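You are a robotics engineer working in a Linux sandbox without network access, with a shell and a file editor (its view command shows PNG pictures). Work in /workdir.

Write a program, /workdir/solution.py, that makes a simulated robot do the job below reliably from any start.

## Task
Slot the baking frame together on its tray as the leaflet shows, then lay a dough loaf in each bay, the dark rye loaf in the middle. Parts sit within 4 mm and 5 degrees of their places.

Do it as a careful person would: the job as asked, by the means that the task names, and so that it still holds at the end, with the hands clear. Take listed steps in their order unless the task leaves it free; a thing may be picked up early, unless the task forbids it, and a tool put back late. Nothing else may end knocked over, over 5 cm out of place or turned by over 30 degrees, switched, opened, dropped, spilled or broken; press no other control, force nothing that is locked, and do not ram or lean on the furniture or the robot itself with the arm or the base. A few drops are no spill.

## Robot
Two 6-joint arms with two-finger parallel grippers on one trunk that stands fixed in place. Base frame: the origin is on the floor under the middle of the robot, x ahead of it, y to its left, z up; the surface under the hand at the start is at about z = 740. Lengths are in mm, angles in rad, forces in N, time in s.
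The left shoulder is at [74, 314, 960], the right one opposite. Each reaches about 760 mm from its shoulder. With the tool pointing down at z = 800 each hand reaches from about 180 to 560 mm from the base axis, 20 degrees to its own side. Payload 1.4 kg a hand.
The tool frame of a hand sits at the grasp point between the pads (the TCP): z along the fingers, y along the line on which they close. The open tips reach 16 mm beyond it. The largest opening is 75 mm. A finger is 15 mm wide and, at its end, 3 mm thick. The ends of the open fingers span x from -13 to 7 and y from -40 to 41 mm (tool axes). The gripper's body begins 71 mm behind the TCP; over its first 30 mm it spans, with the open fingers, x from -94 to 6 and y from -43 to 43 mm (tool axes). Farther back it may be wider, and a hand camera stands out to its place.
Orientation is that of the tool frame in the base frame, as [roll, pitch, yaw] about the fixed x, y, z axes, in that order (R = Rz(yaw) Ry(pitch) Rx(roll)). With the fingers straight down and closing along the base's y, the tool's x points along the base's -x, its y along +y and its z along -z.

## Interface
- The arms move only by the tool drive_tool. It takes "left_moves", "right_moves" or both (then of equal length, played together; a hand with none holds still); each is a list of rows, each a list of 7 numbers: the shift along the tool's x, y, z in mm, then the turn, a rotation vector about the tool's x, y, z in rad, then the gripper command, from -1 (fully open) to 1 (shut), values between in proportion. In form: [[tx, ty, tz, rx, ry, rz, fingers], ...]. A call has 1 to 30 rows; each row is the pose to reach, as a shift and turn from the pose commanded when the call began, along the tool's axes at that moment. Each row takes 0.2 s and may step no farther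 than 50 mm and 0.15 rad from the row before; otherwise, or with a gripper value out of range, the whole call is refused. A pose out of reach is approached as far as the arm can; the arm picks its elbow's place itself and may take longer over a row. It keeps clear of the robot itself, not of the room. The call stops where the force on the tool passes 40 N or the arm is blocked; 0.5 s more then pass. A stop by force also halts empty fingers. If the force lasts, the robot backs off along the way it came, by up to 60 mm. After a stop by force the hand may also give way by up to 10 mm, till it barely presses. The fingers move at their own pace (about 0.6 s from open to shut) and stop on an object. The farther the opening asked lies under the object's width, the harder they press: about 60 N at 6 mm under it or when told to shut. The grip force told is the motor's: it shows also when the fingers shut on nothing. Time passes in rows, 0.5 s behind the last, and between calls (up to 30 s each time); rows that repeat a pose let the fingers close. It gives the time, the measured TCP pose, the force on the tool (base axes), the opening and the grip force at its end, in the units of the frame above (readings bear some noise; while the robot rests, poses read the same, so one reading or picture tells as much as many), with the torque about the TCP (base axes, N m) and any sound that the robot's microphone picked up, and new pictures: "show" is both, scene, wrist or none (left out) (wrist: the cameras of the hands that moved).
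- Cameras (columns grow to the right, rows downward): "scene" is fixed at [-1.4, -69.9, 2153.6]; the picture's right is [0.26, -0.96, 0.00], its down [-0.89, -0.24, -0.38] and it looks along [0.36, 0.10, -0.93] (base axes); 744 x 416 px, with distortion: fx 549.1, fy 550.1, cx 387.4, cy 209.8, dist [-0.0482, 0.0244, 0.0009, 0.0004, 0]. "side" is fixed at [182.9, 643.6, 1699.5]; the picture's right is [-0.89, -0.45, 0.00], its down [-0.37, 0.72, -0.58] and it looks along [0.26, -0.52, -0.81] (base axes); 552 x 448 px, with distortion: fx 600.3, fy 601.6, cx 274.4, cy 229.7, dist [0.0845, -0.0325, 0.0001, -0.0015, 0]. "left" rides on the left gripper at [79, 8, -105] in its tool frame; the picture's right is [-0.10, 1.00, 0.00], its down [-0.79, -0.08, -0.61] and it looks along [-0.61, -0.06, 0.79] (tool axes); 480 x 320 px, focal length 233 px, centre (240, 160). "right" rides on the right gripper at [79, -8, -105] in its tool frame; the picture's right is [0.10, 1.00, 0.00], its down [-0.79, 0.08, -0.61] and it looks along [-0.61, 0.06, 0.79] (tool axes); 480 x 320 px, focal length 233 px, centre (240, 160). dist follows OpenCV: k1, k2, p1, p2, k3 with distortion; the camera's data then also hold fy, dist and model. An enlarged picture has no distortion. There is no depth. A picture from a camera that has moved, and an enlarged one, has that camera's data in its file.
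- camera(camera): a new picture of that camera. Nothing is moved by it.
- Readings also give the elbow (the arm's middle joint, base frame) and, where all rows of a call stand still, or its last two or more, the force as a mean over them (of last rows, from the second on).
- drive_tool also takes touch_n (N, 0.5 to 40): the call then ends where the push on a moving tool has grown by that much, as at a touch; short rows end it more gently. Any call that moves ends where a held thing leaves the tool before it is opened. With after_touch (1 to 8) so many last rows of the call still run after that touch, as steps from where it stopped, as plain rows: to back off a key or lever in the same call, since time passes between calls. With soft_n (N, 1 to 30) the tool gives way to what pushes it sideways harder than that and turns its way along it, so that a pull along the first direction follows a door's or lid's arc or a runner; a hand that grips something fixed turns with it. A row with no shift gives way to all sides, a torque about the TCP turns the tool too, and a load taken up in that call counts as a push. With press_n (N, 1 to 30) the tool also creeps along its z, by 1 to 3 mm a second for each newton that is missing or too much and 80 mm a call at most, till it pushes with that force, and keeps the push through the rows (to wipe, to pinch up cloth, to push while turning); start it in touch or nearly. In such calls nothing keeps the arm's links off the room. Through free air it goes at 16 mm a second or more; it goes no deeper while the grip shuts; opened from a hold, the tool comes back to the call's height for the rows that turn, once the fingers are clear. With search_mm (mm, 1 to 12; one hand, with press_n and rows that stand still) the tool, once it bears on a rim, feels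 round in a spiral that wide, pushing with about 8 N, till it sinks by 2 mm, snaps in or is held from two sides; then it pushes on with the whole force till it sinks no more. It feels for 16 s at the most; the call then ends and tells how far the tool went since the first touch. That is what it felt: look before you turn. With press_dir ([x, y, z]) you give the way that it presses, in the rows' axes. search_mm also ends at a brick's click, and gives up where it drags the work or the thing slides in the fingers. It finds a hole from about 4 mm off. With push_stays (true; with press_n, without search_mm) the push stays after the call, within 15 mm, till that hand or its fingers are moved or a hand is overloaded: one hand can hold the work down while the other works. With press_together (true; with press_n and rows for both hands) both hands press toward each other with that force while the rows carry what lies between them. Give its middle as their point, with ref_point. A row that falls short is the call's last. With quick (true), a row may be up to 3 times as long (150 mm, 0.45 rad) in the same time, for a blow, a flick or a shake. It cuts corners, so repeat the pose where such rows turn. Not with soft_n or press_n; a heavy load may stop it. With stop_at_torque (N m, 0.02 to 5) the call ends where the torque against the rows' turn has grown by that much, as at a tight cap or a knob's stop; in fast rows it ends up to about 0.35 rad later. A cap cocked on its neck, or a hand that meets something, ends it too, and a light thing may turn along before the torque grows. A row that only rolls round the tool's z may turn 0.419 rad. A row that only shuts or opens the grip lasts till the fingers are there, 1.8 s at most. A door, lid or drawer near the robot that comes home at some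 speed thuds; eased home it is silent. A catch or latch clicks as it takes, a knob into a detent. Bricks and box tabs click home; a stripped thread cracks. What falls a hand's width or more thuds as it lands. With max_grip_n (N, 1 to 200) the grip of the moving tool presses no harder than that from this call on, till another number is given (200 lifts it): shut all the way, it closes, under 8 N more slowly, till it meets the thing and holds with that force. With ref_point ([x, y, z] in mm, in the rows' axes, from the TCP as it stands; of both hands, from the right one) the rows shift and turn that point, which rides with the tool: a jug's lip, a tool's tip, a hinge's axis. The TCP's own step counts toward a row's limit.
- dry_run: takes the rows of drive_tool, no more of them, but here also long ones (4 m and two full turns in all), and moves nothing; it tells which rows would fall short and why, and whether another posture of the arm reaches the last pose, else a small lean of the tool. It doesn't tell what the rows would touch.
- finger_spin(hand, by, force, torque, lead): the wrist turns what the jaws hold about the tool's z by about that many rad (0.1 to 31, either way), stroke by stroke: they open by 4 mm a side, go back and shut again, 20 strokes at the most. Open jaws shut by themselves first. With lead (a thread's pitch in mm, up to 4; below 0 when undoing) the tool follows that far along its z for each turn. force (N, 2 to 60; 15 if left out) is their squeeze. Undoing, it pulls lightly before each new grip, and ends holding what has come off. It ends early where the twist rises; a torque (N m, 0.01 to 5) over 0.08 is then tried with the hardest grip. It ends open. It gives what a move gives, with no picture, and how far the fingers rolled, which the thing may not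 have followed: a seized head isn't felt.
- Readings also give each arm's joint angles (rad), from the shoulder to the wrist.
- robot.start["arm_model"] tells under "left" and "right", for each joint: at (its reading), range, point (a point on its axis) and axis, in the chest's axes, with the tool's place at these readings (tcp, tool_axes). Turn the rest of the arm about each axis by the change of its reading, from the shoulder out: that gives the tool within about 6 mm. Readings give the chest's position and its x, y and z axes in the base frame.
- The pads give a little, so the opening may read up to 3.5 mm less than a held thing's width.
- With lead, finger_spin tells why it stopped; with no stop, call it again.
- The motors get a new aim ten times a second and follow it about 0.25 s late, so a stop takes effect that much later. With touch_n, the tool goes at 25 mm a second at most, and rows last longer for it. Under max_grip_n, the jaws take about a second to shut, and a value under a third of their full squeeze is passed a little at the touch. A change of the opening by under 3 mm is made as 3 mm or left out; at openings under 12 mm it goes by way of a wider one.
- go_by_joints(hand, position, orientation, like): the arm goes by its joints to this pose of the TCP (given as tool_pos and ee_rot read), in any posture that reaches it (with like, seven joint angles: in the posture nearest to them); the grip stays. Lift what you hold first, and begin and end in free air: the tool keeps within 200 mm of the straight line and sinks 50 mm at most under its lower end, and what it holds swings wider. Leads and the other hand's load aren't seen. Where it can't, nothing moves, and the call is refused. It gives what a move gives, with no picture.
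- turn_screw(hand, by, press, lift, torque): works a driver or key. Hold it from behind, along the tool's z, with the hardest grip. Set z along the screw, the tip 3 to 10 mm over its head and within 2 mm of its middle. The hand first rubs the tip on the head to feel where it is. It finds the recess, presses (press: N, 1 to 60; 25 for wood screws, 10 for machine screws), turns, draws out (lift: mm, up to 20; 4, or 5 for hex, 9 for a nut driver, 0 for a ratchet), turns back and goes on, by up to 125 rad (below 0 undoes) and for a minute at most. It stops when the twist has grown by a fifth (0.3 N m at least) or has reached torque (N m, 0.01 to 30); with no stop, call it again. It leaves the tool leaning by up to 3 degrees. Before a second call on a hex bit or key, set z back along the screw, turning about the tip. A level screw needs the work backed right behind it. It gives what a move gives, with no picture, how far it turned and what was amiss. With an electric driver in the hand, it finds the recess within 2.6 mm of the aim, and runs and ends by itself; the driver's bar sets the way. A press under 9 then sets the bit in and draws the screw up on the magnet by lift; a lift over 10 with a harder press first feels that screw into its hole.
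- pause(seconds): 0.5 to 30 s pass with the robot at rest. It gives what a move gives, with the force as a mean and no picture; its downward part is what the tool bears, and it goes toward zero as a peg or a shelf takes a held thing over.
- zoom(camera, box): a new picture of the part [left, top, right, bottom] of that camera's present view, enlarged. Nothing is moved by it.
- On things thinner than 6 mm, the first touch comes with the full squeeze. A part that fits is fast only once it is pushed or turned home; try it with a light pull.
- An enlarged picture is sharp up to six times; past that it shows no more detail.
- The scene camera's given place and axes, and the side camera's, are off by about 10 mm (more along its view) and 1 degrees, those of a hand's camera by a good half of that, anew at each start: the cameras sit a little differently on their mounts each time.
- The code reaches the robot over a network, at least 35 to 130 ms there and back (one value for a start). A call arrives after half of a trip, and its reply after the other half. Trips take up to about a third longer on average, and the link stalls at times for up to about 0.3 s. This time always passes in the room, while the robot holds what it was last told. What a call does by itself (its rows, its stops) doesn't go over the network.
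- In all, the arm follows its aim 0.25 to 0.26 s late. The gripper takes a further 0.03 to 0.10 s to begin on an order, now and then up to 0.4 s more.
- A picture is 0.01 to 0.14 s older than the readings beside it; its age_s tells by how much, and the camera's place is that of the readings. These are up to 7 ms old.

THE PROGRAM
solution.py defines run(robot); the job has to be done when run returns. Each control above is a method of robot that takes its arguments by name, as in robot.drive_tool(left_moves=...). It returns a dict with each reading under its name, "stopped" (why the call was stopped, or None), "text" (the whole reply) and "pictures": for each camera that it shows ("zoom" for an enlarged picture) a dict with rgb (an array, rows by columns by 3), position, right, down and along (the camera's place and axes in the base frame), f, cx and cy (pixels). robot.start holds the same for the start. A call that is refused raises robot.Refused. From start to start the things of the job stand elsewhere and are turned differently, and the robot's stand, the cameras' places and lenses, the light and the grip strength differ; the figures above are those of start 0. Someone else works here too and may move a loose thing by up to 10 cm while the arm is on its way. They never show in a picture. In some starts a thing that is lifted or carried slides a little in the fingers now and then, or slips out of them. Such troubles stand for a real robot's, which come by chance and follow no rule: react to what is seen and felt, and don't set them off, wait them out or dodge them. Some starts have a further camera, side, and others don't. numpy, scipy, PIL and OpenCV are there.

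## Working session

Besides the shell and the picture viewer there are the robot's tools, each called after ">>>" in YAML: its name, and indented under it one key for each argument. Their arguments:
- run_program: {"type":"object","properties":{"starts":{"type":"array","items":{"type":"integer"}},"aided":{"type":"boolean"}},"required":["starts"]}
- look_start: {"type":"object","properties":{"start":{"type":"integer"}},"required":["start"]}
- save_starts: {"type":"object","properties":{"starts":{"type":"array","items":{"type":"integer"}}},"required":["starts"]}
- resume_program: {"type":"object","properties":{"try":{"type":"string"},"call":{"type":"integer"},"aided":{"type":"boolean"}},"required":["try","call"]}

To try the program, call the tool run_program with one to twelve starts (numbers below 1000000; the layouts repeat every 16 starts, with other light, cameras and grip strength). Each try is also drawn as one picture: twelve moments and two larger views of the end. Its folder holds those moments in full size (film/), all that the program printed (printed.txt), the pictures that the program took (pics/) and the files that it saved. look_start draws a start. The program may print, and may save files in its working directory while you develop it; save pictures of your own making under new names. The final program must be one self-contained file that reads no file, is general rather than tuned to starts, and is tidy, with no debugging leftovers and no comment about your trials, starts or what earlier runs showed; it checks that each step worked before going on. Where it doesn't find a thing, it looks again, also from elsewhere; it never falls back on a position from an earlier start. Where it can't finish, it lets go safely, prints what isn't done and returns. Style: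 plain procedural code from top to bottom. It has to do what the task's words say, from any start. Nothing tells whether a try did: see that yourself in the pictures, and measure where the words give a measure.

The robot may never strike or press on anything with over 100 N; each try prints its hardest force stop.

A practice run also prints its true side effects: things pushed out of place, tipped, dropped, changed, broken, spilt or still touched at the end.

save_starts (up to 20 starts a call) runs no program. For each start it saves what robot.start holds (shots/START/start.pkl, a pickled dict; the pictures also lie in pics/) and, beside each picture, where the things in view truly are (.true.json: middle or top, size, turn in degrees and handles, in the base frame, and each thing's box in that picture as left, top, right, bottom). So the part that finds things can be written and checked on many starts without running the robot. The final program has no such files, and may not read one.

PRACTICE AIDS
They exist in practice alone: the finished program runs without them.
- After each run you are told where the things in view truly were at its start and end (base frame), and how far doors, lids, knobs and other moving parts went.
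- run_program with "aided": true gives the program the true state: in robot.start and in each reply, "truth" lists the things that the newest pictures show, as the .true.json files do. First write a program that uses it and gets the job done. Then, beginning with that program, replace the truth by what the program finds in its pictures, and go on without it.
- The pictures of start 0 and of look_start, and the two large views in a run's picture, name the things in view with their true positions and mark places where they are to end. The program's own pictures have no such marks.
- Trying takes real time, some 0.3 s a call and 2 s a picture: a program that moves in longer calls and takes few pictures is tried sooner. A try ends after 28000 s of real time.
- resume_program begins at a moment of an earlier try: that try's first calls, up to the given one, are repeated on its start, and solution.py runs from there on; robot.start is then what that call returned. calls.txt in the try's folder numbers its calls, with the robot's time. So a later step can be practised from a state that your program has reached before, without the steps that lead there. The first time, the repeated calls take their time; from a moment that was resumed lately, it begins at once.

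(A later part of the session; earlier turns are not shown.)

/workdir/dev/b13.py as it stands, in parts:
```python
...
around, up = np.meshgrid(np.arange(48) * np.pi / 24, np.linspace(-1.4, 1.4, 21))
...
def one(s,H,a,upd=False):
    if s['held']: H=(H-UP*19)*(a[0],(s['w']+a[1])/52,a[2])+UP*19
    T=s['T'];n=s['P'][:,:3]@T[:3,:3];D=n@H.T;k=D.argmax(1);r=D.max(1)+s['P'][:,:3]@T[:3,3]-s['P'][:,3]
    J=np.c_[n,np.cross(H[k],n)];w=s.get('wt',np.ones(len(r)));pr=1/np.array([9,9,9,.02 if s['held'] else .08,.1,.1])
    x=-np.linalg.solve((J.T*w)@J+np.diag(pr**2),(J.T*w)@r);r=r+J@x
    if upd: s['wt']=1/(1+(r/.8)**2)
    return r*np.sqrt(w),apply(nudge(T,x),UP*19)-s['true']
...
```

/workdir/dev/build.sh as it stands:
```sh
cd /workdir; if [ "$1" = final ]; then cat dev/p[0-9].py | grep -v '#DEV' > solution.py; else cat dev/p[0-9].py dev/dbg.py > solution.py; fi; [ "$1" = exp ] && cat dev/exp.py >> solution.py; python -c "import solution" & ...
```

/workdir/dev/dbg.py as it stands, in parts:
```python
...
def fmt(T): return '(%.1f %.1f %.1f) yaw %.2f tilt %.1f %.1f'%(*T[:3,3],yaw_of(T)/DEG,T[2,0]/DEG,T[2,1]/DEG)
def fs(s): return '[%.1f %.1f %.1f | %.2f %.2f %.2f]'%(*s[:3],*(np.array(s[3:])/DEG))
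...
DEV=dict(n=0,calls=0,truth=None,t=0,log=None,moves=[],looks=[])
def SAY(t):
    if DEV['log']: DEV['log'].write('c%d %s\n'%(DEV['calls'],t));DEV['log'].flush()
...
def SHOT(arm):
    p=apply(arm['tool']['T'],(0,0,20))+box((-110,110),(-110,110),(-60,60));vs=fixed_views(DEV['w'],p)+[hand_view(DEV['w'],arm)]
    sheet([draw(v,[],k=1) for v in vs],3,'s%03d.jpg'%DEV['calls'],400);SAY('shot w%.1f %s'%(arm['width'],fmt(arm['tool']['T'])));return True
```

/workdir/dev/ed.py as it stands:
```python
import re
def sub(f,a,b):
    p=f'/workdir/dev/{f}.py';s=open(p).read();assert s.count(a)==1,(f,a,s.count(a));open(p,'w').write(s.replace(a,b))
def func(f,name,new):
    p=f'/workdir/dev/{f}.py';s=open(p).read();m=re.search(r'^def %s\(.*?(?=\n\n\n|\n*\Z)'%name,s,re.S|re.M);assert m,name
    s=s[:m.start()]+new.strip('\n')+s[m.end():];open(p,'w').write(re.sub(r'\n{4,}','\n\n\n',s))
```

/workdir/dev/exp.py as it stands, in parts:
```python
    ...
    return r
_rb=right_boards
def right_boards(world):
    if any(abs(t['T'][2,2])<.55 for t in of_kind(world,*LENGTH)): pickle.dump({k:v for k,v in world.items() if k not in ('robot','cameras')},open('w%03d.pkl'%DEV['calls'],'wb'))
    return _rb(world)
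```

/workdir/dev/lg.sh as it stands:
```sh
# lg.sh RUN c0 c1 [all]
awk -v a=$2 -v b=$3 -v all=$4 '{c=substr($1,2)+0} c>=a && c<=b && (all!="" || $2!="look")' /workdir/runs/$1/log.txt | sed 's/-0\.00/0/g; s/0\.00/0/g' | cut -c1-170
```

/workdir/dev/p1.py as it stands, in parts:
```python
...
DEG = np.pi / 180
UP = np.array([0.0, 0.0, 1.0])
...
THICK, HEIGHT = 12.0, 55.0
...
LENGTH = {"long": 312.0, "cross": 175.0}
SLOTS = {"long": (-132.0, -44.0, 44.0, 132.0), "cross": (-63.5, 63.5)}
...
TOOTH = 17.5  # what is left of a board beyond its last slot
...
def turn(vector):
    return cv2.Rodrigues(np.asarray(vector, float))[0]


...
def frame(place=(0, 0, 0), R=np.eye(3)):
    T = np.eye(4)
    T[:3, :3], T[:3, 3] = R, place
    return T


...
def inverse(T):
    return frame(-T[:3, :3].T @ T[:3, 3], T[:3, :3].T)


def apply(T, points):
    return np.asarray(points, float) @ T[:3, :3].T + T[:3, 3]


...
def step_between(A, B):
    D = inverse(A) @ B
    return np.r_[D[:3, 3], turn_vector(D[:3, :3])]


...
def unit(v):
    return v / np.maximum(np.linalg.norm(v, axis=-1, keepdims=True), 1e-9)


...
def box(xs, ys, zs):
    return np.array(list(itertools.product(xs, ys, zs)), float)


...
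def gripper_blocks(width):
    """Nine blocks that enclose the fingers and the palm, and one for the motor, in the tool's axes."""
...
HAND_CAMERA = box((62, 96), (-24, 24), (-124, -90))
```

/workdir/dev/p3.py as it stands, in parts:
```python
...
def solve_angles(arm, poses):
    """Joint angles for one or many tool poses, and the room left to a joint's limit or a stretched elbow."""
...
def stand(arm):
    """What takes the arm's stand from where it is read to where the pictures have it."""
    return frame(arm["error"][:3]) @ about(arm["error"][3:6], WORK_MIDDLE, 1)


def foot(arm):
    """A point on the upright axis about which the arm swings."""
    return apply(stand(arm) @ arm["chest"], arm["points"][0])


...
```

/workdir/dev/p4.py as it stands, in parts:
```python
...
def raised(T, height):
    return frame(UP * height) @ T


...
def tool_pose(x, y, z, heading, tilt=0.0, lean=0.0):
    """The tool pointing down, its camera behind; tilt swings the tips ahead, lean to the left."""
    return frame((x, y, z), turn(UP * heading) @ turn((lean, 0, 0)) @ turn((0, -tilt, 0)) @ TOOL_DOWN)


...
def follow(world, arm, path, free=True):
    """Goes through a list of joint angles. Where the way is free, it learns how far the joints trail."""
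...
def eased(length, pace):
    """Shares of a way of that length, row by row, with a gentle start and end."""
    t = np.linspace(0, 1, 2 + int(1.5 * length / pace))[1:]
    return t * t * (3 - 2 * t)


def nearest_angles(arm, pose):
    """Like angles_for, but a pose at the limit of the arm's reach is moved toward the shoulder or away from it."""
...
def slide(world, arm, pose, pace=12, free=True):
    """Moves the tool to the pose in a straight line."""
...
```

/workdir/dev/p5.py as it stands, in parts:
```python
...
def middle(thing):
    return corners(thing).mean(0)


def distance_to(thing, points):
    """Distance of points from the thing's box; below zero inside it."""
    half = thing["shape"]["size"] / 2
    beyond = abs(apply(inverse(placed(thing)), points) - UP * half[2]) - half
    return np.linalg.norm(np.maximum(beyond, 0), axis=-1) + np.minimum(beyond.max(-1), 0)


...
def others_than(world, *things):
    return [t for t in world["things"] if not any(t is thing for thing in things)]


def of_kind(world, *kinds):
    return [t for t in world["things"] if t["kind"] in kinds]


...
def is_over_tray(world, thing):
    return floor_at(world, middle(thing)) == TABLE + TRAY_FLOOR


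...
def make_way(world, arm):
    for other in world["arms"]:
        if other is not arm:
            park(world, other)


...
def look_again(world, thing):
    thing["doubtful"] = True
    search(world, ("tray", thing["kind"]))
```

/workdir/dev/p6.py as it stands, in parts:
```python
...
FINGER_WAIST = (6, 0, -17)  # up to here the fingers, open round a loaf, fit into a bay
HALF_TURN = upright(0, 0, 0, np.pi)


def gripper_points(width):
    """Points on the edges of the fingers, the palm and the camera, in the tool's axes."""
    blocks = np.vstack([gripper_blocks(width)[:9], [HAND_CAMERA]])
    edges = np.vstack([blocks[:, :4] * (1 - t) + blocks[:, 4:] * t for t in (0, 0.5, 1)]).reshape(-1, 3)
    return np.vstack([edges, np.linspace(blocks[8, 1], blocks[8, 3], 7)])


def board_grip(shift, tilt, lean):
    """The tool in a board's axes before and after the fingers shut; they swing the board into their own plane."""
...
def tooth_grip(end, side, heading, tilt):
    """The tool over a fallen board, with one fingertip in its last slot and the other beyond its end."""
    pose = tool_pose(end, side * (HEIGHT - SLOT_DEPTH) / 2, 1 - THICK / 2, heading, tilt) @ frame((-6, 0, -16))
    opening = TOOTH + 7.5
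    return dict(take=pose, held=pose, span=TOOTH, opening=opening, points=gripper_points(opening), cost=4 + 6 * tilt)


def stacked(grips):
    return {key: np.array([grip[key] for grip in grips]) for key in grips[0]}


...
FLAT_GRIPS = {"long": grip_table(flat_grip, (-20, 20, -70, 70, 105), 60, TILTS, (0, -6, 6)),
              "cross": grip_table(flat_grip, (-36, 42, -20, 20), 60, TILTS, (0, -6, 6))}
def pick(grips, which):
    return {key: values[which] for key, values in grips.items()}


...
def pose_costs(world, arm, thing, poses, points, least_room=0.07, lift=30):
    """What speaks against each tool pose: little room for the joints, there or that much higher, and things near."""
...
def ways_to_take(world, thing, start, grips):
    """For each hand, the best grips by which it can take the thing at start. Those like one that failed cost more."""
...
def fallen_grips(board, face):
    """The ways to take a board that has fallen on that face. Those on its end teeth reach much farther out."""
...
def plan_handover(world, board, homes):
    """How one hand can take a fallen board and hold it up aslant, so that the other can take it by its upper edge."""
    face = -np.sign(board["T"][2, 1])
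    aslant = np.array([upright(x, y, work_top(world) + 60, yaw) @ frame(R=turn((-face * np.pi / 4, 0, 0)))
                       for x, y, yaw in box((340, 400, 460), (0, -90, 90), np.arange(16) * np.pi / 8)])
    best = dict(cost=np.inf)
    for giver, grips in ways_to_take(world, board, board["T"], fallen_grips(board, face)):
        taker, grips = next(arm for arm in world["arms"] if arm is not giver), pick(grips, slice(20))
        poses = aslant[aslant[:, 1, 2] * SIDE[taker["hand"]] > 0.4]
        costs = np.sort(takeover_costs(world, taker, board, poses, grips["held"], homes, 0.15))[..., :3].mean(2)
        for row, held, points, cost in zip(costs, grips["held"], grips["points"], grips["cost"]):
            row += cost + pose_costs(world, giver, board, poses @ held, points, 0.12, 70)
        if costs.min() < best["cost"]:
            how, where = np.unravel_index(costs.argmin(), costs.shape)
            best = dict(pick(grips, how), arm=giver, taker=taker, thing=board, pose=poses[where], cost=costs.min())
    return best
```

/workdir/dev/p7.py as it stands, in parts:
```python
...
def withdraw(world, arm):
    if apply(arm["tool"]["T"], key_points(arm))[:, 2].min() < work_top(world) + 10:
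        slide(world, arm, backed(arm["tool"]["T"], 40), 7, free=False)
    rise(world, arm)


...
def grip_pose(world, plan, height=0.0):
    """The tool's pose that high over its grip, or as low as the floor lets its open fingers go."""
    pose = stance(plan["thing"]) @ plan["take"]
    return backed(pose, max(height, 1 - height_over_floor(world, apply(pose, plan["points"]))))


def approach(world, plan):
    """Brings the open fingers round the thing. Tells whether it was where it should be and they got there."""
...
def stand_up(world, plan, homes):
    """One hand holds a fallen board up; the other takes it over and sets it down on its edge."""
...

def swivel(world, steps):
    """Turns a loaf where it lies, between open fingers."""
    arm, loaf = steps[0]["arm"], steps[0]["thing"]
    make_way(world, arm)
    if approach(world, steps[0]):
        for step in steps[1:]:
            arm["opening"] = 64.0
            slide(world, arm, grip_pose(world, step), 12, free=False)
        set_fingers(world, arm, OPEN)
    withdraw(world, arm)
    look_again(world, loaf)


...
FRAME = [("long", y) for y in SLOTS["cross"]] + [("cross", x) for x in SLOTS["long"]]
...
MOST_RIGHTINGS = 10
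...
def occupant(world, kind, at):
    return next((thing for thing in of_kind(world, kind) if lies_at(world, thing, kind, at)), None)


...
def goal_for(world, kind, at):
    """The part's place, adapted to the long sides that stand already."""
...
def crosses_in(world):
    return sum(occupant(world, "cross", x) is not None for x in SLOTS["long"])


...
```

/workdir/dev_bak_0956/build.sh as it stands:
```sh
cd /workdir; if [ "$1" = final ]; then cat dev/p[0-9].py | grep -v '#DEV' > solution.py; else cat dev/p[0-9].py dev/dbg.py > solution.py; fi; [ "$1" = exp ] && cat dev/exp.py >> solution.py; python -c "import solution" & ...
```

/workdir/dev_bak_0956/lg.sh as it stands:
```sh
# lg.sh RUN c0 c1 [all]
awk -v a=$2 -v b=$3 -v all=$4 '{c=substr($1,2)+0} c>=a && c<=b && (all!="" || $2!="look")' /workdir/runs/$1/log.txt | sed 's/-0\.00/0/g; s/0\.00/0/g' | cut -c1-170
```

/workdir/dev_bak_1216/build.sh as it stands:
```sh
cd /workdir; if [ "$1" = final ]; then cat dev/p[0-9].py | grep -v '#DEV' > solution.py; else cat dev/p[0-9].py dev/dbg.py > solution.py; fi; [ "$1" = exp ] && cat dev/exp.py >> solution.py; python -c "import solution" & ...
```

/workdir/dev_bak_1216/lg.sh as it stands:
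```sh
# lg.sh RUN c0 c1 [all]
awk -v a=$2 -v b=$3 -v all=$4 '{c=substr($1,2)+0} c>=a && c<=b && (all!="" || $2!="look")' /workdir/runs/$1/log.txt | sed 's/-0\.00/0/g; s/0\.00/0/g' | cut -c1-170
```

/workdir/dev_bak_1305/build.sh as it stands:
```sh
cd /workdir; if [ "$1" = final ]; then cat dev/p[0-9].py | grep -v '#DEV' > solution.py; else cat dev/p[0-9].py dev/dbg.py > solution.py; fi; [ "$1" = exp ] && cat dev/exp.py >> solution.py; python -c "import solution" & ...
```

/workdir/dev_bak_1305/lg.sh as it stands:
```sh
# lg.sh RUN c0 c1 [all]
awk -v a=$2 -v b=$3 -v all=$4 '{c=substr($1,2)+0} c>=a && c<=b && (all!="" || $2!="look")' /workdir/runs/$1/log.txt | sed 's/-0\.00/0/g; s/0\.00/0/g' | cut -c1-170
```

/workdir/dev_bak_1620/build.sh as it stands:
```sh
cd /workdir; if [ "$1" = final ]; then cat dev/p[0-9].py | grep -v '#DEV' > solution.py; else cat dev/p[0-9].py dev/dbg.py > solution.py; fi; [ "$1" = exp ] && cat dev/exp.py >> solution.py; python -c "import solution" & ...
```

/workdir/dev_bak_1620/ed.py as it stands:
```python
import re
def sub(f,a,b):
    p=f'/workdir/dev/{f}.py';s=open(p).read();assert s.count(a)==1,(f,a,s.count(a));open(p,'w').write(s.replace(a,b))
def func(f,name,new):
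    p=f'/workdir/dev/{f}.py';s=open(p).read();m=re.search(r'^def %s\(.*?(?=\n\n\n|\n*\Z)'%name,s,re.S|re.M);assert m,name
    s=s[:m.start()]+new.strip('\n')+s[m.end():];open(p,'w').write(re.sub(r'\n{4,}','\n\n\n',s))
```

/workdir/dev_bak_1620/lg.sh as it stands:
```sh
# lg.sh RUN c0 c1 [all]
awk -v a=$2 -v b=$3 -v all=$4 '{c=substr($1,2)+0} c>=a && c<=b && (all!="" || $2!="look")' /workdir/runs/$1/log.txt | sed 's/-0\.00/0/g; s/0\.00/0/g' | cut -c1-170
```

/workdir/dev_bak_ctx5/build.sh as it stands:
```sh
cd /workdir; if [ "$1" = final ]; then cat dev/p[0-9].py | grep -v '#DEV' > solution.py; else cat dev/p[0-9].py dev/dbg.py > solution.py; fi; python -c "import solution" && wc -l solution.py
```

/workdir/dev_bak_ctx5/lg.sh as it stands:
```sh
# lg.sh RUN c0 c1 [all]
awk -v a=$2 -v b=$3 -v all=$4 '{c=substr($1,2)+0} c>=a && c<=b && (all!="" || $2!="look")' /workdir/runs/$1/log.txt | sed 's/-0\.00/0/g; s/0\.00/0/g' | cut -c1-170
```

```bash
cd /workdir; cat > /tmp/h6.py <<'E'
import sys;sys.path.insert(0,'/workdir/dev')
from h1 import *
for s in (162,169):
    w=pickle.load(open(sorted(glob.glob('/workdir/runs/068_start%d/w*.pkl'%s))[0],'rb'))
    far=[t for t in of_kind(w,'long') if abs(t['T'][2,2])<.5][0]
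    face=-np.sign(far['T'][2,1]);g=fallen_grips(far,face);k=g['span']<20;g=pick(g,k)
    print('case',s,middle(far).round(1),'plan',plan_handover(w,far,[goal_for(w,*FRAME[1])])['cost'])
    for t in w['things']: print('  ',t['kind'],fmt(t['T']))
    for arm in w['arms']:
        print(fmt(stand(arm)))
        poses=far['T']@g['take'];read=inverse(stand(arm))@poses
        r0=solve_angles(arm,read)[1];r1=solve_angles(arm,raised(read,30))[1]
        c=pose_costs(w,arm,far,poses,g['points'])
        ok=np.flatnonzero(r0>-0.05)
        print(' ',arm['hand'],' '.join('(%.0f,%.0f,%.0f t%.0f r%.2f/%.2f c%.0f)'%(*poses[i][:3,3],np.degrees(np.arccos(-poses[i][2,2])),r0[i],r1[i],c[i]) for i in ok))
        for i in ok: print('     low',apply(poses[i],g['points'][i])[:,2].min().round(1),apply(poses[i],HAND_CAMERA)[:,2].min().round(1),[ (t['kind'][0],distance_to(t,apply(poses[i],g['points'][i])).min().round()) for t in others_than(w,far)][:5])
E
python /tmp/h6.py; grep -n "^def examine" -A28 dev/p5.py | cut -d- -f2-; sed -n 214,232p dev/p5.py
```

```text
case 162 [692.2 -24.4 745.7] plan inf
   tray (428.3 16.0 740.0) yaw 93.32 tilt 0.0 0.0
   long (491.7 19.7 744.0) yaw 93.18 tilt 0.0 -0.0
   cross (517.6 241.4 740.0) yaw 170.03 tilt 0.0 -0.0
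   cross (480.2 356.1 740.0) yaw 173.72 tilt 0.0 -0.0
   cross (480.6 436.8 740.0) yaw 158.30 tilt -0.0 -0.0
   cross (485.1 293.6 740.0) yaw 6.72 tilt -0.0 0.0
   rye (405.7 -275.9 744.6) yaw 56.67 tilt 2.0 2.0
   white (529.6 -301.3 749.7) yaw 90.42 tilt 2.3 0.2
   white (712.0 -306.3 747.5) yaw 133.59 tilt -1.3 1.3
   long (665.2 -29.9 746.0) yaw 101.39 tilt -0.0 57.3
(-6.6 4.5 -6.8) yaw 0.06 tilt 1.0 -0.3
  left (669,121,756 t48 r0.05/0.04 cinf)
     low 740.5 744.0 [('t', np.float64(11.0)), ('l', np.float64(18.0)), ('c', np.float64(63.0)), ('c', np.float64(187.0)), ('c', np.float64(246.0))]
(3.2 4.5 -2.0) yaw -0.07 tilt 0.9 0.0
  right 
case 169 [721.6  83.9 745.6] plan inf
   tray (484.9 70.8 740.0) yaw 79.53 tilt 0.0 0.0
   long (547.8 58.7 744.0) yaw 79.26 tilt -0.0 0.0
   cross (547.4 344.1 740.0) yaw 167.34 tilt 0.0 -0.0
   cross (471.1 283.9 740.0) yaw 0.57 tilt -0.0 -0.0
   cross (539.6 396.7 740.0) yaw 3.67 tilt -0.0 0.0
   cross (459.1 446.5 740.0) yaw 9.88 tilt -0.0 0.0
   rye (429.6 -214.8 744.7) yaw 55.82 tilt 5.0 2.3
   white (677.8 -304.4 747.3) yaw 18.53 tilt -1.3 -1.1
   white (657.3 -179.6 747.8) yaw 7.85 tilt -2.3 -1.8
   long (694.3 81.5 746.2) yaw 95.18 tilt -0.0 57.3
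(-9.9 11.7 -2.9) yaw 0.31 tilt 0.6 0.1
  left 
(17.0 11.6 -4.5) yaw 0.01 tilt 1.3 0.1
  right 
436:def examine(world, thing):
    """Looks from several sides at a thing that may have fallen. Forgets it if it isn't there.

    An overturned loaf has its belly higher, so it shows as one that hovers over its support.
    """
    arm = handiest_arm(world, thing)
    make_way(world, None)
    find_plank(world, overview(world))
    world["things"] = others_than(world, thing)
    views = fixed_views(world, surroundings([thing], 70))
    views += [peek(world, arm, middle(thing), heading * DEG) for heading in (-35, 35)]
    locate(views, thing, world["things"])
    fit(views, [thing], [thing], world["things"], reaches=(2,)); LOOKED(world, None, views, [thing])  #DEV
    SAY("examined %s %d/%d %s" % (thing["kind"], thing["found"], thing["shown"], fmt(thing["T"])))  #DEV
    if is_loaf(thing):
        hover = height_over_floor(world, apply(stance(thing, 0), thing["shape"]["hull"]))
        thing["overturned"] = 3.8 < hover % HEIGHT < 17 and abs(thing["T"][2, 0]) < 0.25
        SAY("hover %.1f" % hover)  #DEV
    if is_seen(thing):
        world["things"].append(thing)
        set_level(world, thing)


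def doubt_things(world):
    """Marks the parts that the last pictures didn't show as they are thought to lie."""
    for thing in of_kind(world, *LENGTH, *LOAVES):
        thing["doubtful"] |= thing["worst"] < 0.45


    if is_loaf(thing):
        near = is_over_tray(world, thing) and abs(middle(thing)[2] - LOAF_SIZE[2] / 2 - floor) < 9
    else:
        near = thing["kind"] != "tray" and abs(corners(thing)[::2, 2] - floor).max() < 8
    thing["level"] = bool(near) and not thing["parent"] and not thing["overturned"]
    if thing["level"]:
        thing["T"] = upright(*apply(T, 0.6 * thing["shape"]["size"][2] * UP)[:2], floor, yaw_of(T))


def fitness(thing):
    return thing["found"] - 0.5 * thing["shown"]


def snap_to_rim(views, tray, others):
    """Shifts the tray to where both edges of its rim show. Its outline alone may fit a shadow's edge as well."""
    shape, shifts = tray["shape"], np.arange(-7, 7.1, 0.5)
    steps = box(shifts, shifts, np.arange(-2, 3) * 0.005) @ np.eye(6)[[0, 1, 5]]
    score = -np.sum((steps * (1, 1, 0, 0, 0, 150) / 3) ** 2, 1)
    for hull in (shape["hull"], shape["mouth"]):
```

```bash
cd /workdir; sh dev/lg.sh 067_start1011 84 110 1; python - <<'E'
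import pickle,numpy as np,cv2,os
np.set_printoptions(suppress=True,precision=1,linewidth=200)
M,L=pickle.load(open('runs/067_start1011/log.pkl','rb'))
for m in M:
    if 86<=m['c']<=104: print(m['c'],m['h'],m['T'][:3,3],m['T'][:3,2].round(2)*100,np.array(m['f']),np.degrees(m['cmd']-m['q']))
for l in L:
    if 80<=l['c']<=112 and l['truth']: print(l['c'],[t.get('centre') or t.get('middle') for t in l['truth'] if 'cross' in t['name']][:1])
E
```

```text
c85   look 211/287 r d[0.6 -0.3 -0.6 | -0.48 -0.07 -0.11]
c85   look 264/268 265/268 131/135 117/143 l:0.97
c85 examined long 779/815 (605.9 -65.5 746.1) yaw 91.48 tilt 0.0 57.3
c85 now (439.3 -133.5 744.0) yaw 97.22 tilt 0.0 0.0 (605.9 -65.5 746.1) yaw 91.48 tilt 0.0 57.3
c85 == stand up long left9 span 18 (340.0 -90.0 859.0) yaw 0 tilt 0.0 40.5
c91   look 382/385 456/487 201/209 l d[-1.5 3.9 -1.0 | 0.04 -0.29 0.03] l:0.97
c93   look 103/122 l d[0.7 0.6 0.3 | 0.06 -0.06 0.04]
c99   look 49/110 l d[-0.1 -0.0 0.2 | -0.01 0.05 0.01]
c99 grip miss 25.0
c99 took span 18 False w25.2
c102 shot w25.2 (637.8 74.3 779.7) yaw -178.55 tilt -39.8 -1.1
c104 SEARCH
c110 == stand up long right9 span 18 (340.0 0.0 859.0) yaw 157.50 tilt 0.0 40.5
86 right [ 169.3 -540.7  969.4] [   0.   -0. -100.] [-2.1  5.6 -2.7] [-0.3  0.7 -0.8  0.4 -0.5  0.2]
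87 left [576.1  85.3 843.1] [ 69.   3. -72.] [-8.4  4.9  1.6] [-0.3  1.2 -0.5 -1.5 -0.6 -0.5]
88 left [577.2  83.7 842.4] [ 69.   3. -72.] [-9.1  5.6  1.2] [-0.3  1.2 -0.6 -1.4 -0.6 -0.5]
92 left [616.8  80.2 780.5] [ 69.   2. -72.] [-11.8   4.3   4.3] [ 0.3  2.2 -0.9  0.2 -0.4 -0.3]
94 left [617.7  80.3 781.4] [ 69.   2. -72.] [-6.2  2.2  7.1] [ 0.   2.5 -0.3 -1.7  1.   0. ]
95 left [617.7  79.9 781. ] [ 69.   2. -72.] [-11.2   4.3   7.9] [ 0.   3.  -0.1 -2.   1.6  0.1]
96 left [618.4  79.7 780.3] [ 69.   2. -72.] [-11.7   4.2   9.5] [ 0.   3.3  0.4 -2.5  2.2  0. ]
97 left [619.5  79.1 780.8] [ 70.   2. -72.] [-10.2   3.9   9.9] [ 0.   3.6  0.2 -2.1  2.4  0.1]
98 left [637.8  74.3 779.7] [ 69.  -1. -72.] [-12.5   4.1  14.6] [ 0.6  5.1  0.9 -2.3  0.7 -0.4]
103 left [606.2  77.5 826. ] [ 71.  -0. -70.] [10.7 -4.8 -1.7] [-0.4 -1.9  0.7 -0.6  0.8  0.6]
104 left [606.6  77.4 847.4] [ 72.  -0. -69.] [ 0.2  0.6 -4.1] [ 0.1 -1.6 -1.3  1.1 -0.4 -0.4]
83 [[481.0, 87.0, 767.0]]
85 [[481.0, 87.0, 767.0]]
85 [[481.0, 87.0, 767.0]]
91 [[481.0, 87.0, 767.0]]
93 [[481.0, 87.0, 767.0]]
99 [[481.0, 87.0, 767.0]]
```

```bash
cd /workdir; python - <<'E'
exec(open('dev/ed.py').read())
func('p6','gripper_points','''
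def gripper_points(width):
    """Points on the edges of the fingers, the palm and the camera, in the tool's axes."""
    blocks = gripper_blocks(width)[:9]
    edges = np.linspace(blocks[:, :4], blocks[:, 4:], 3).reshape(-1, 3)
    camera = np.linspace(HAND_CAMERA[[0, 1, 4, 5]], HAND_CAMERA[[2, 3, 6, 7]], 5).reshape(-1, 3)
    return np.vstack([edges, camera, np.linspace(blocks[8, 1], blocks[8, 3], 7)])
''')
sub('p6','''def stacked(grips):''','''def rake_grip(along, across, heading, tilt):
    """The tool with its all but shut fingertips on the upper face of a fallen board."""
    pose = tool_pose(along, across, THICK / 2, heading, tilt) @ frame((-6, 0, -16))
    return dict(take=pose, opening=4.0, points=gripper_points(4.0), cost=6 * tilt + 3 * abs(along) / LENGTH["long"])


def stacked(grips):''')
func('p6','fallen_grips','''
def fallen_axes(board):
    """In a fallen board's own axes, those at its middle that have z upward."""
    return frame(UP * HEIGHT / 2, turn((-np.sign(board["T"][2, 1]) * np.pi / 2, 0, 0)))


def fallen_grips(board):
    """The ways to take a fallen board. Those on its end teeth reach much farther out."""
    kind, flat = board["kind"], FLAT_GRIPS[board["kind"]]
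    ends, tilts = np.array((-0.5, 0.5)) * (LENGTH[kind] - TOOTH), np.arange(25, 50, 4) * DEG
    side = fallen_axes(board)[2, 1] * (1 if kind == "long" else -1)
    teeth = stacked([tooth_grip(*how) for how in itertools.product(ends, [side], (-np.pi / 2, np.pi / 2), tilts)])
    grips = {key: np.concatenate([flat[key], teeth[key]]) for key in flat}
    return dict(grips, take=fallen_axes(board) @ grips["take"], held=fallen_axes(board) @ grips["take"])


def plan_rake(world, board):
    """How a hand can press on a fallen board that is too far off to be taken, and the shift that draws it nearer."""
    alongs = np.arange(-0.5 * LENGTH[board["kind"]] + 14, 0.5 * LENGTH[board["kind"]], 20)
    hows = box(alongs, (-15, 15), np.arange(24) * np.pi / 12)
    grips = stacked([rake_grip(*how, tilt * DEG) for how in hows for tilt in (35, 44, 52)])
    grips["take"] = fallen_axes(board) @ grips["take"]
    grips = pick(grips, distance_to_blocks(board, apply(grips["take"], (6, 0, 20))) < 0)
    best = dict(cost=np.inf)
    for arm, ways in ways_to_take(world, board, board["T"], grips):
        shift = RAKE * unit((foot(arm) - middle(board)) * (1, 1, 0))
        costs = ways["cost"] + pose_costs(world, arm, board, frame(shift) @ board["T"] @ ways["take"], ways["points"])
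        if costs.min() < best["cost"]:
            best = dict(pick(ways, costs.argmin()), arm=arm, thing=board, shift=shift, cost=costs.min())
    return best
''')
sub('p6','fallen_grips(board, face)):','fallen_grips(board)):')
E
grep -n "^def distance_to" -A10 dev/p*.py | cut -d- -f3-;  grep -n "^def box" -A4 dev/p*.py | cut -d- -f3-; grep -n "^def apply" -A4 dev/p*.py | cut -d- -f3-; grep -n "^def board_shape" -A28 dev/p1.py | cut -d- -f2-;  grep -n "^def look_again" -A16 dev/p5.py | cut -d- -f2-; grep -n "^def foot" -A4 dev/p*.py | cut -d- -f3-
```

```text
dev/p5.py:23:def distance_to(thing, points):
    """Distance of points from the thing's box; below zero inside it."""
    half = thing["shape"]["size"] / 2
    beyond = abs(apply(inverse(placed(thing)), points) - UP * half[2]) - half
    return np.linalg.norm(np.maximum(beyond, 0), axis=-1) + np.minimum(beyond.max(-1), 0)


def resting_cov(thing, shift, angle, lift=0.1, tilt=0.1):
    """How unsure the pose of a resting thing is: along the table and about the upright, and out of that."""
    R = np.kron(np.eye(2), placed(thing)[:3, :3])
    return R.T @ spread((shift, shift, lift), (tilt, tilt, angle)) @ R
dev/p1.py:99:def box(xs, ys, zs):
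    return np.array(list(itertools.product(xs, ys, zs)), float)


def faces_of(blocks):
dev/p1.py:57:def apply(T, points):
    return np.asarray(points, float) @ T[:3, :3].T + T[:3, 3]


def nudge(T, step):
121:def board_shape(kind):
    """A standing board along x, with its origin under its middle; a cross board has its slots below."""
    half, w, t = LENGTH[kind] / 2, SLOT_WIDTH / 2, THICK / 2
    outline = [(half, 0), (-half, 0), (-half, HEIGHT)]
    for x in SLOTS[kind]:
        flank = [(w + LEAD_WIDTH, HEIGHT), (w, HEIGHT - LEAD_DEPTH), (w, HEIGHT - SLOT_DEPTH)]
        outline += [(x - a, z) for a, z in flank] + [(x + a, z) for a, z in flank[::-1]]
    outline = np.array([(x, 0, z) for x, z in outline + [(half, HEIGHT)]], float)
    cuts = [-half] + [x + s * w for x in SLOTS[kind] for s in (-1, 1)] + [half]
    blocks = np.array([box((-half, half), (-t, t), (0, HEIGHT - SLOT_DEPTH))]
                      + [box(xs, (-t, t), (HEIGHT - SLOT_DEPTH, HEIGHT)) for xs in zip(cuts[::2], cuts[1::2])])
    if kind == "cross":
        outline, blocks = outline[::-1] * (1, 1, -1) + UP * HEIGHT, blocks * (1, 1, -1) + UP * HEIGHT
    side = np.array([0.0, 1.0, 0.0])
    following = np.roll(outline, -1, 0)
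    normals = unit(np.cross(following - outline, side))
    edges = []
    for a, b, normal, before in zip(outline, following, normals, np.roll(normals, 1, 0)):
        edges += [(a + s * t * side, b + s * t * side, normal, s * side) for s in (-1, 1)]
        if before @ (b - a) < 0:
            edges.append((a - t * side, a + t * side, normal, before))
    return dict(edges=edge_samples(edges), blocks=blocks, colour="wood", size=np.array([2 * half, THICK, HEIGHT]))


def tray_shape():
    """The dark tray. Up to half of its outline may be lost in shadows."""
    a, b, h = TRAY_SIZE[0] / 2, TRAY_SIZE[1] / 2, TRAY_SIZE[2]
    arc = np.linspace(0, np.pi / 2, 4)
    hull = [(sx * (a - 8 + r * np.cos(t)), sy * (b - 8 + r * np.sin(t)), z) for sx in (-1, 1) for sy in (-1, 1)
483:def look_again(world, thing):
    thing["doubtful"] = True
    search(world, ("tray", thing["kind"]))
dev/p3.py:161:def foot(arm):
    """A point on the upright axis about which the arm swings."""
    return apply(stand(arm) @ arm["chest"], arm["points"][0])
```

```bash
cd /workdir; python - <<'E'
exec(open('dev/ed.py').read())
func('p6','plan_rake','''
def plan_rake(world, board):
    """How a hand can press on a fallen board that is too far off to be taken, and the shift that draws it nearer."""
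    alongs = np.array((-1, -0.6, 0, 0.6, 1)) * (SLOTS[board["kind"]][-1] - 20)
    grips = stacked([rake_grip(*how, tilt * DEG)
                     for how in box(alongs, (-17, 17), np.arange(24) * np.pi / 12) for tilt in (35, 44, 52)])
    grips["take"] = fallen_axes(board) @ grips["take"]
    best = dict(cost=np.inf)
    for arm, ways in ways_to_take(world, board, board["T"], grips):
        shift = RAKE * unit((foot(arm) - middle(board)) * (1, 1, 0))
        costs = ways["cost"] + pose_costs(world, arm, board, frame(shift) @ board["T"] @ ways["take"], ways["points"])
        if costs.min() < best["cost"]:
            best = dict(pick(ways, costs.argmin()), arm=arm, thing=board, shift=shift, cost=costs.min())
    return best
''')
sub('p6','cost=6 * tilt + 3 * abs(along) / LENGTH["long"])','cost=6 * tilt + abs(along) / 50)')
sub('p6','HALF_TURN = upright','RAKE = 45.0  # how far a fallen board is drawn toward the arm at a time\nHALF_TURN = upright')
sub('p7','def swivel(world, steps):','''def rake(world, plan):
    """Presses the fingertips on a fallen board and draws it along the table."""
    arm, board = plan["arm"], plan["thing"]
    make_way(world, arm)
    if approach(world, plan):
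        pressed = raised(grip_pose(world, plan), -9)
        path = [frame(share * plan["shift"]) @ pressed for share in (0, 0, 0, *eased(RAKE, 4))]
        follow(world, arm, [nearest_angles(arm, T)[0] for T in path], free=False)
        SAY("raked " + fs(step_between(path[-1], arm["tool"]["T"]))); SHOT(arm)  #DEV
        slide(world, arm, raised(arm["tool"]["T"], 25), 5, free=False)
    withdraw(world, arm)
    look_again(world, board)


def swivel(world, steps):''')
func('p7','right_boards','''
def right_boards(world):
    """Makes one move toward standing a fallen board up. Tells whether it made one."""
    for board in of_kind(world, *LENGTH):
        if world["rightings"] >= MOST_RIGHTINGS or abs(board["T"][2, 2]) >= 0.55:
            continue
        vacant = [p for p in FRAME[:2] if p[0] == board["kind"] and not (occupant(world, *p) or crosses_in(world))]
        homes = [goal_for(world, *place) for place in vacant]
        if (plan := plan_handover(world, board, homes))["cost"] < np.inf:
            SAY("== stand up %s %s%.0f span %.0f %s" % (board["kind"], plan["arm"]["hand"], plan["cost"], plan["span"], fmt(plan["pose"])))  #DEV
            stand_up(world, plan, homes)
        elif not is_over_tray(world, board) and (plan := plan_rake(world, board))["cost"] < np.inf:
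            SAY("== rake %s %.0f %s" % (plan["arm"]["hand"], plan["cost"], fmt(board["T"] @ plan["take"])))  #DEV
            rake(world, plan)
        else:
            continue
        world["rightings"] += 1
        return True
    return False
''')
E
sh dev/build.sh; cat > /tmp/h7.py <<'E'
import sys;sys.path.insert(0,'/workdir/dev')
from h1 import *
for s in (162,169):
    w=pickle.load(open(sorted(glob.glob('/workdir/runs/068_start%d/w*.pkl'%s))[0],'rb'))
    far=[t for t in of_kind(w,'long') if abs(t['T'][2,2])<.5][0];T=far['T']
    for dx in range(-60,81,10):
        far['T']=frame((dx,0,0))@T;t=time.time()
        p=plan_rake(w,far);q=plan_handover(w,far,[goal_for(w,*FRAME[1])])
        print(s,middle(far).round(),'H%.0f'%q['cost'],'R%.0f'%p['cost'],p['cost']<np.inf and p['arm']['hand']+fmt(far['T']@p['take']),'%.1fs'%(time.time()-t))
E
python /tmp/h7.py
```

```text
2525 solution.py
162 [632. -24. 746.] H10 R6 right(624.0 -98.1 767.7) yaw -138.97 tilt -39.3 0.4 2.3s
162 [642. -24. 746.] H12 R6 right(634.0 -98.1 767.7) yaw -138.97 tilt -39.3 0.4 1.2s
162 [652. -24. 746.] H13 R6 right(644.0 -98.1 767.7) yaw -138.97 tilt -39.3 0.4 2.2s
162 [662. -24. 746.] Hinf R7 right(640.9 -35.2 766.6) yaw -124.30 tilt -44.8 0.5 0.1s
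162 [672. -24. 746.] H18 R8 right(663.0 -96.6 767.7) yaw -153.80 tilt -39.3 0.2 1.2s
162 [682. -24. 746.] H12 R7 right(671.1 -97.6 766.6) yaw -153.85 tilt -44.7 0.2 1.3s
162 [692. -24. 746.] Hinf R7 right(681.1 -97.6 766.6) yaw -153.85 tilt -44.7 0.2 0.1s
162 [702. -24. 746.] Hinf R8 right(691.1 -97.6 766.6) yaw -153.85 tilt -44.7 0.2 0.1s
162 [712. -24. 746.] Hinf R10 right(709.2 -139.3 766.6) yaw -168.60 tilt -44.7 -0.0 0.1s
162 [722. -24. 746.] Hinf R13 left(676.3 87.0 766.6) yaw 147.08 tilt -44.8 -0.6 0.1s
162 [732. -24. 746.] Hinf Rinf False 0.1s
162 [742. -24. 746.] Hinf Rinf False 0.1s
162 [752. -24. 746.] Hinf Rinf False 0.1s
162 [762. -24. 746.] Hinf Rinf False 0.1s
162 [772. -24. 746.] Hinf Rinf False 0.1s
169 [662.  84. 746.] H10 R9 left(639.0 85.3 767.8) yaw 155.81 tilt -39.0 -0.7 1.3s
169 [672.  84. 746.] H10 R8 right(658.0 -34.2 766.8) yaw -145.56 tilt -44.4 0.6 1.3s
169 [682.  84. 746.] H17 R9 right(668.0 -34.2 766.8) yaw -145.56 tilt -44.4 0.6 1.3s
169 [692.  84. 746.] H22 R8 left(662.4 150.6 767.7) yaw 170.52 tilt -38.9 -0.4 1.1s
169 [702.  84. 746.] H17 R8 left(668.4 195.2 767.7) yaw 170.52 tilt -38.9 -0.4 1.2s
169 [712.  84. 746.] Hinf R13 left(676.3 195.5 766.7) yaw 170.64 tilt -44.4 -0.4 0.1s
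169 [722.  84. 746.] Hinf R12 left(690.3 150.9 766.7) yaw 170.64 tilt -44.4 -0.4 0.1s
169 [732.  84. 746.] Hinf R10 left(696.3 195.5 766.7) yaw 170.64 tilt -44.4 -0.4 0.1s
169 [742.  84. 746.] Hinf Rinf False 0.1s
169 [752.  84. 746.] Hinf Rinf False 0.1s
169 [762.  84. 746.] Hinf Rinf False 0.2s
169 [772.  84. 746.] Hinf Rinf False 0.1s
169 [782.  84. 746.] Hinf Rinf False 0.1s
169 [792.  84. 746.] Hinf Rinf False 0.1s
169 [802.  84. 746.] Hinf Rinf False 0.1s
```

```bash
cd /workdir; sh dev/build.sh exp
```

```text
2567 solution.py
```

>>> run_program:
  starts: [162,169,160,1011]
  aided: true

```text
start 162: the program ran to its end; ended at 537 s after 273 calls; force stops 0; side effects: none; picture: runs/069_start162/film.png
truly, at the start (base frame, mm): frame baking tray middle [434.0, 6.0, 748.0], turned -87.0 degrees; long frame side middle [586.0, -40.0, 767.0], turned -96.0 degrees; long frame side middle [665.0, -44.0, 767.0], turned -77.0 degrees; frame cross board middle [525.0, 231.0, 767.0], turned -11.0 degrees; frame cross board middle [493.0, 283.0, 767.0], turned 6.0 degrees; frame cross board middle [489.0, 346.0, 767.0], turned -7.0 degrees; frame cross board middle [490.0, 427.0, 767.0], turned -22.0 degrees; rye dough loaf middle [411.0, -290.0, 771.0], turned 58.0 degrees; white dough loaf middle [530.0, -312.0, 771.0], turned -92.0 degrees; white dough loaf middle [712.0, -313.0, 759.0], turned 133.0 degrees; floured loaf board middle [530.0, -312.0, 746.0], turned -87.0 degrees
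truly, at the end (base frame, mm): frame baking tray middle [434.0, 6.0, 748.0], turned -87.0 degrees; long frame side middle [497.0, 10.0, 771.0], turned -87.0 degrees; long frame side middle [698.0, -36.0, 746.0], turned -79.0 degrees; frame cross board middle [525.0, 231.0, 767.0], turned -11.0 degrees; frame cross board middle [493.0, 283.0, 767.0], turned 6.0 degrees; frame cross board middle [489.0, 346.0, 767.0], turned -7.0 degrees; frame cross board middle [490.0, 427.0, 767.0], turned -22.0 degrees; rye dough loaf middle [411.0, -290.0, 771.0], turned 58.0 degrees; white dough loaf middle [530.0, -312.0, 771.0], turned -92.0 degrees; white dough loaf middle [712.0, -313.0, 759.0], turned 133.0 degrees
Not in place: the long side +64 mm from the tray's middle; the cross board -132 mm from the tray's middle; the cross board -44 mm from the tray's middle; the cross board +44 mm from the tray's middle; the cross board +132 mm from the tray's middle; the white loaf +88 mm from the tray's middle; the rye loaf +0 mm from the tray's middle; the white loaf -88 mm from the tray's middle.
calls 273 real 468

start 169: the program ran to its end; ended at 537 s after 270 calls; force stops 0; side effects: none; picture: runs/069_start169/film.png
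truly, at the start (base frame, mm): frame baking tray middle [492.0, 57.0, 748.0], turned -101.0 degrees; long frame side middle [659.0, 72.0, 767.0], turned -90.0 degrees; long frame side middle [704.0, 70.0, 767.0], turned -92.0 degrees; frame cross board middle [480.0, 270.0, 767.0], turned 0.0 degrees; frame cross board middle [557.0, 329.0, 767.0], turned -13.0 degrees; frame cross board middle [550.0, 382.0, 767.0], turned 3.0 degrees; frame cross board middle [470.0, 432.0, 767.0], turned 9.0 degrees; rye dough loaf middle [433.0, -232.0, 771.0], turned -126.0 degrees; white dough loaf middle [661.0, -195.0, 771.0], turned 7.0 degrees; white dough loaf middle [680.0, -320.0, 771.0], turned 17.0 degrees; floured loaf board middle [558.0, -260.0, 746.0], turned -98.0 degrees
truly, at the end (base frame, mm): frame baking tray middle [492.0, 57.0, 748.0], turned -101.0 degrees; long frame side middle [552.0, 43.0, 771.0], turned -101.0 degrees; long frame side middle [731.0, 68.0, 746.0], turned -86.0 degrees; frame cross board middle [480.0, 270.0, 767.0], turned 0.0 degrees; frame cross board middle [557.0, 329.0, 767.0], turned -13.0 degrees; frame cross board middle [550.0, 382.0, 767.0], turned 3.0 degrees; frame cross board middle [470.0, 432.0, 767.0], turned 9.0 degrees; rye dough loaf middle [433.0, -232.0, 771.0], turned -126.0 degrees; white dough loaf middle [661.0, -195.0, 771.0], turned 7.0 degrees; white dough loaf middle [680.0, -320.0, 771.0], turned 17.0 degrees
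Not in place: the long side +64 mm from the tray's middle; the cross board -132 mm from the tray's middle; the cross board -44 mm from the tray's middle; the cross board +44 mm from the tray's middle; the cross board +132 mm from the tray's middle; the white loaf +88 mm from the tray's middle; the rye loaf +0 mm from the tray's middle; the white loaf -88 mm from the tray's middle.
calls 270 real 475

start 160: the program ran to its end; ended at 452 s after 207 calls; force stops 0; side effects: none; picture: runs/069_start160/film.png
truly, at the start (base frame, mm): frame baking tray middle [451.0, 9.0, 748.0], turned -95.0 degrees; long frame side middle [605.0, 34.0, 767.0], turned -92.0 degrees; long frame side middle [651.0, 73.0, 767.0], turned -88.0 degrees; frame cross board middle [465.0, 236.0, 767.0], turned 2.0 degrees; frame cross board middle [426.0, 304.0, 767.0], turned 0.0 degrees; frame cross board middle [476.0, 346.0, 767.0], turned 4.0 degrees; frame cross board middle [486.0, 422.0, 767.0], turned 18.0 degrees; rye dough loaf middle [386.0, -242.0, 771.0], turned -83.0 degrees; white dough loaf middle [543.0, -290.0, 771.0], turned 139.0 degrees; white dough loaf middle [703.0, -278.0, 759.0], turned 150.0 degrees; floured loaf board middle [515.0, -283.0, 746.0], turned -86.0 degrees
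truly, at the end (base frame, mm): frame baking tray middle [451.0, 9.0, 748.0], turned -95.0 degrees; long frame side middle [536.0, 0.0, 759.0], turned -95.0 degrees; long frame side middle [387.0, 14.0, 771.0], turned -96.0 degrees; frame cross board middle [489.0, 232.0, 767.0], turned 2.0 degrees; frame cross board middle [426.0, 304.0, 767.0], turned 0.0 degrees; frame cross board middle [476.0, 346.0, 767.0], turned 4.0 degrees; frame cross board middle [486.0, 422.0, 767.0], turned 18.0 degrees; rye dough loaf middle [386.0, -242.0, 771.0], turned -83.0 degrees; white dough loaf middle [543.0, -290.0, 771.0], turned 139.0 degrees; white dough loaf middle [703.0, -278.0, 759.0], turned 150.0 degrees
Not in place: the long side -64 mm from the tray's middle; the cross board -132 mm from the tray's middle; the cross board -44 mm from the tray's middle; the cross board +44 mm from the tray's middle; the cross board +132 mm from the tray's middle; the white loaf +88 mm from the tray's middle; the rye loaf +0 mm from the tray's middle; the white loaf -88 mm from the tray's middle.
calls 207 real 431

start 1011: the program ran to its end; ended at 301 s after 147 calls; force stops 0; side effects: none; picture: runs/069_start1011/film.png
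truly, at the start (base frame, mm): frame baking tray middle [378.0, -137.0, 748.0], turned -82.0 degrees; long frame side middle [543.0, -104.0, 767.0], turned -87.0 degrees; long frame side middle [610.0, -64.0, 767.0], turned -82.0 degrees; frame cross board middle [481.0, 87.0, 767.0], turned 6.0 degrees; frame cross board middle [409.0, 145.0, 767.0], turned 4.0 degrees; frame cross board middle [413.0, 195.0, 767.0], turned 5.0 degrees; frame cross board middle [522.0, 265.0, 767.0], turned -22.0 degrees; rye dough loaf middle [297.0, -505.0, 767.0], turned 124.0 degrees; white dough loaf middle [416.0, -407.0, 771.0], turned 71.0 degrees; white dough loaf middle [594.0, -387.0, 768.0], turned -34.0 degrees; floured loaf board middle [446.0, -435.0, 746.0], turned -84.0 degrees
truly, at the end (base frame, mm): frame baking tray middle [378.0, -137.0, 748.0], turned -82.0 degrees; long frame side middle [441.0, -128.0, 771.0], turned -82.0 degrees; long frame side middle [315.0, -144.0, 771.0], turned -82.0 degrees; frame cross board middle [481.0, 87.0, 767.0], turned 6.0 degrees; frame cross board middle [409.0, 145.0, 767.0], turned 4.0 degrees; frame cross board middle [413.0, 195.0, 767.0], turned 5.0 degrees; frame cross board middle [522.0, 265.0, 767.0], turned -22.0 degrees; rye dough loaf middle [297.0, -505.0, 767.0], turned 124.0 degrees; white dough loaf middle [416.0, -407.0, 771.0], turned 71.0 degrees; white dough loaf middle [594.0, -387.0, 768.0], turned -34.0 degrees; floured loaf board middle [446.0, -435.0, 746.0], turned -84.0 degrees
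Not in place: the cross board -132 mm from the tray's middle; the cross board -44 mm from the tray's middle; the cross board +44 mm from the tray's middle; the cross board +132 mm from the tray's middle; the white loaf +88 mm from the tray's middle; the rye loaf +0 mm from the tray's middle; the white loaf -88 mm from the tray's middle.
calls 147 real 311
```

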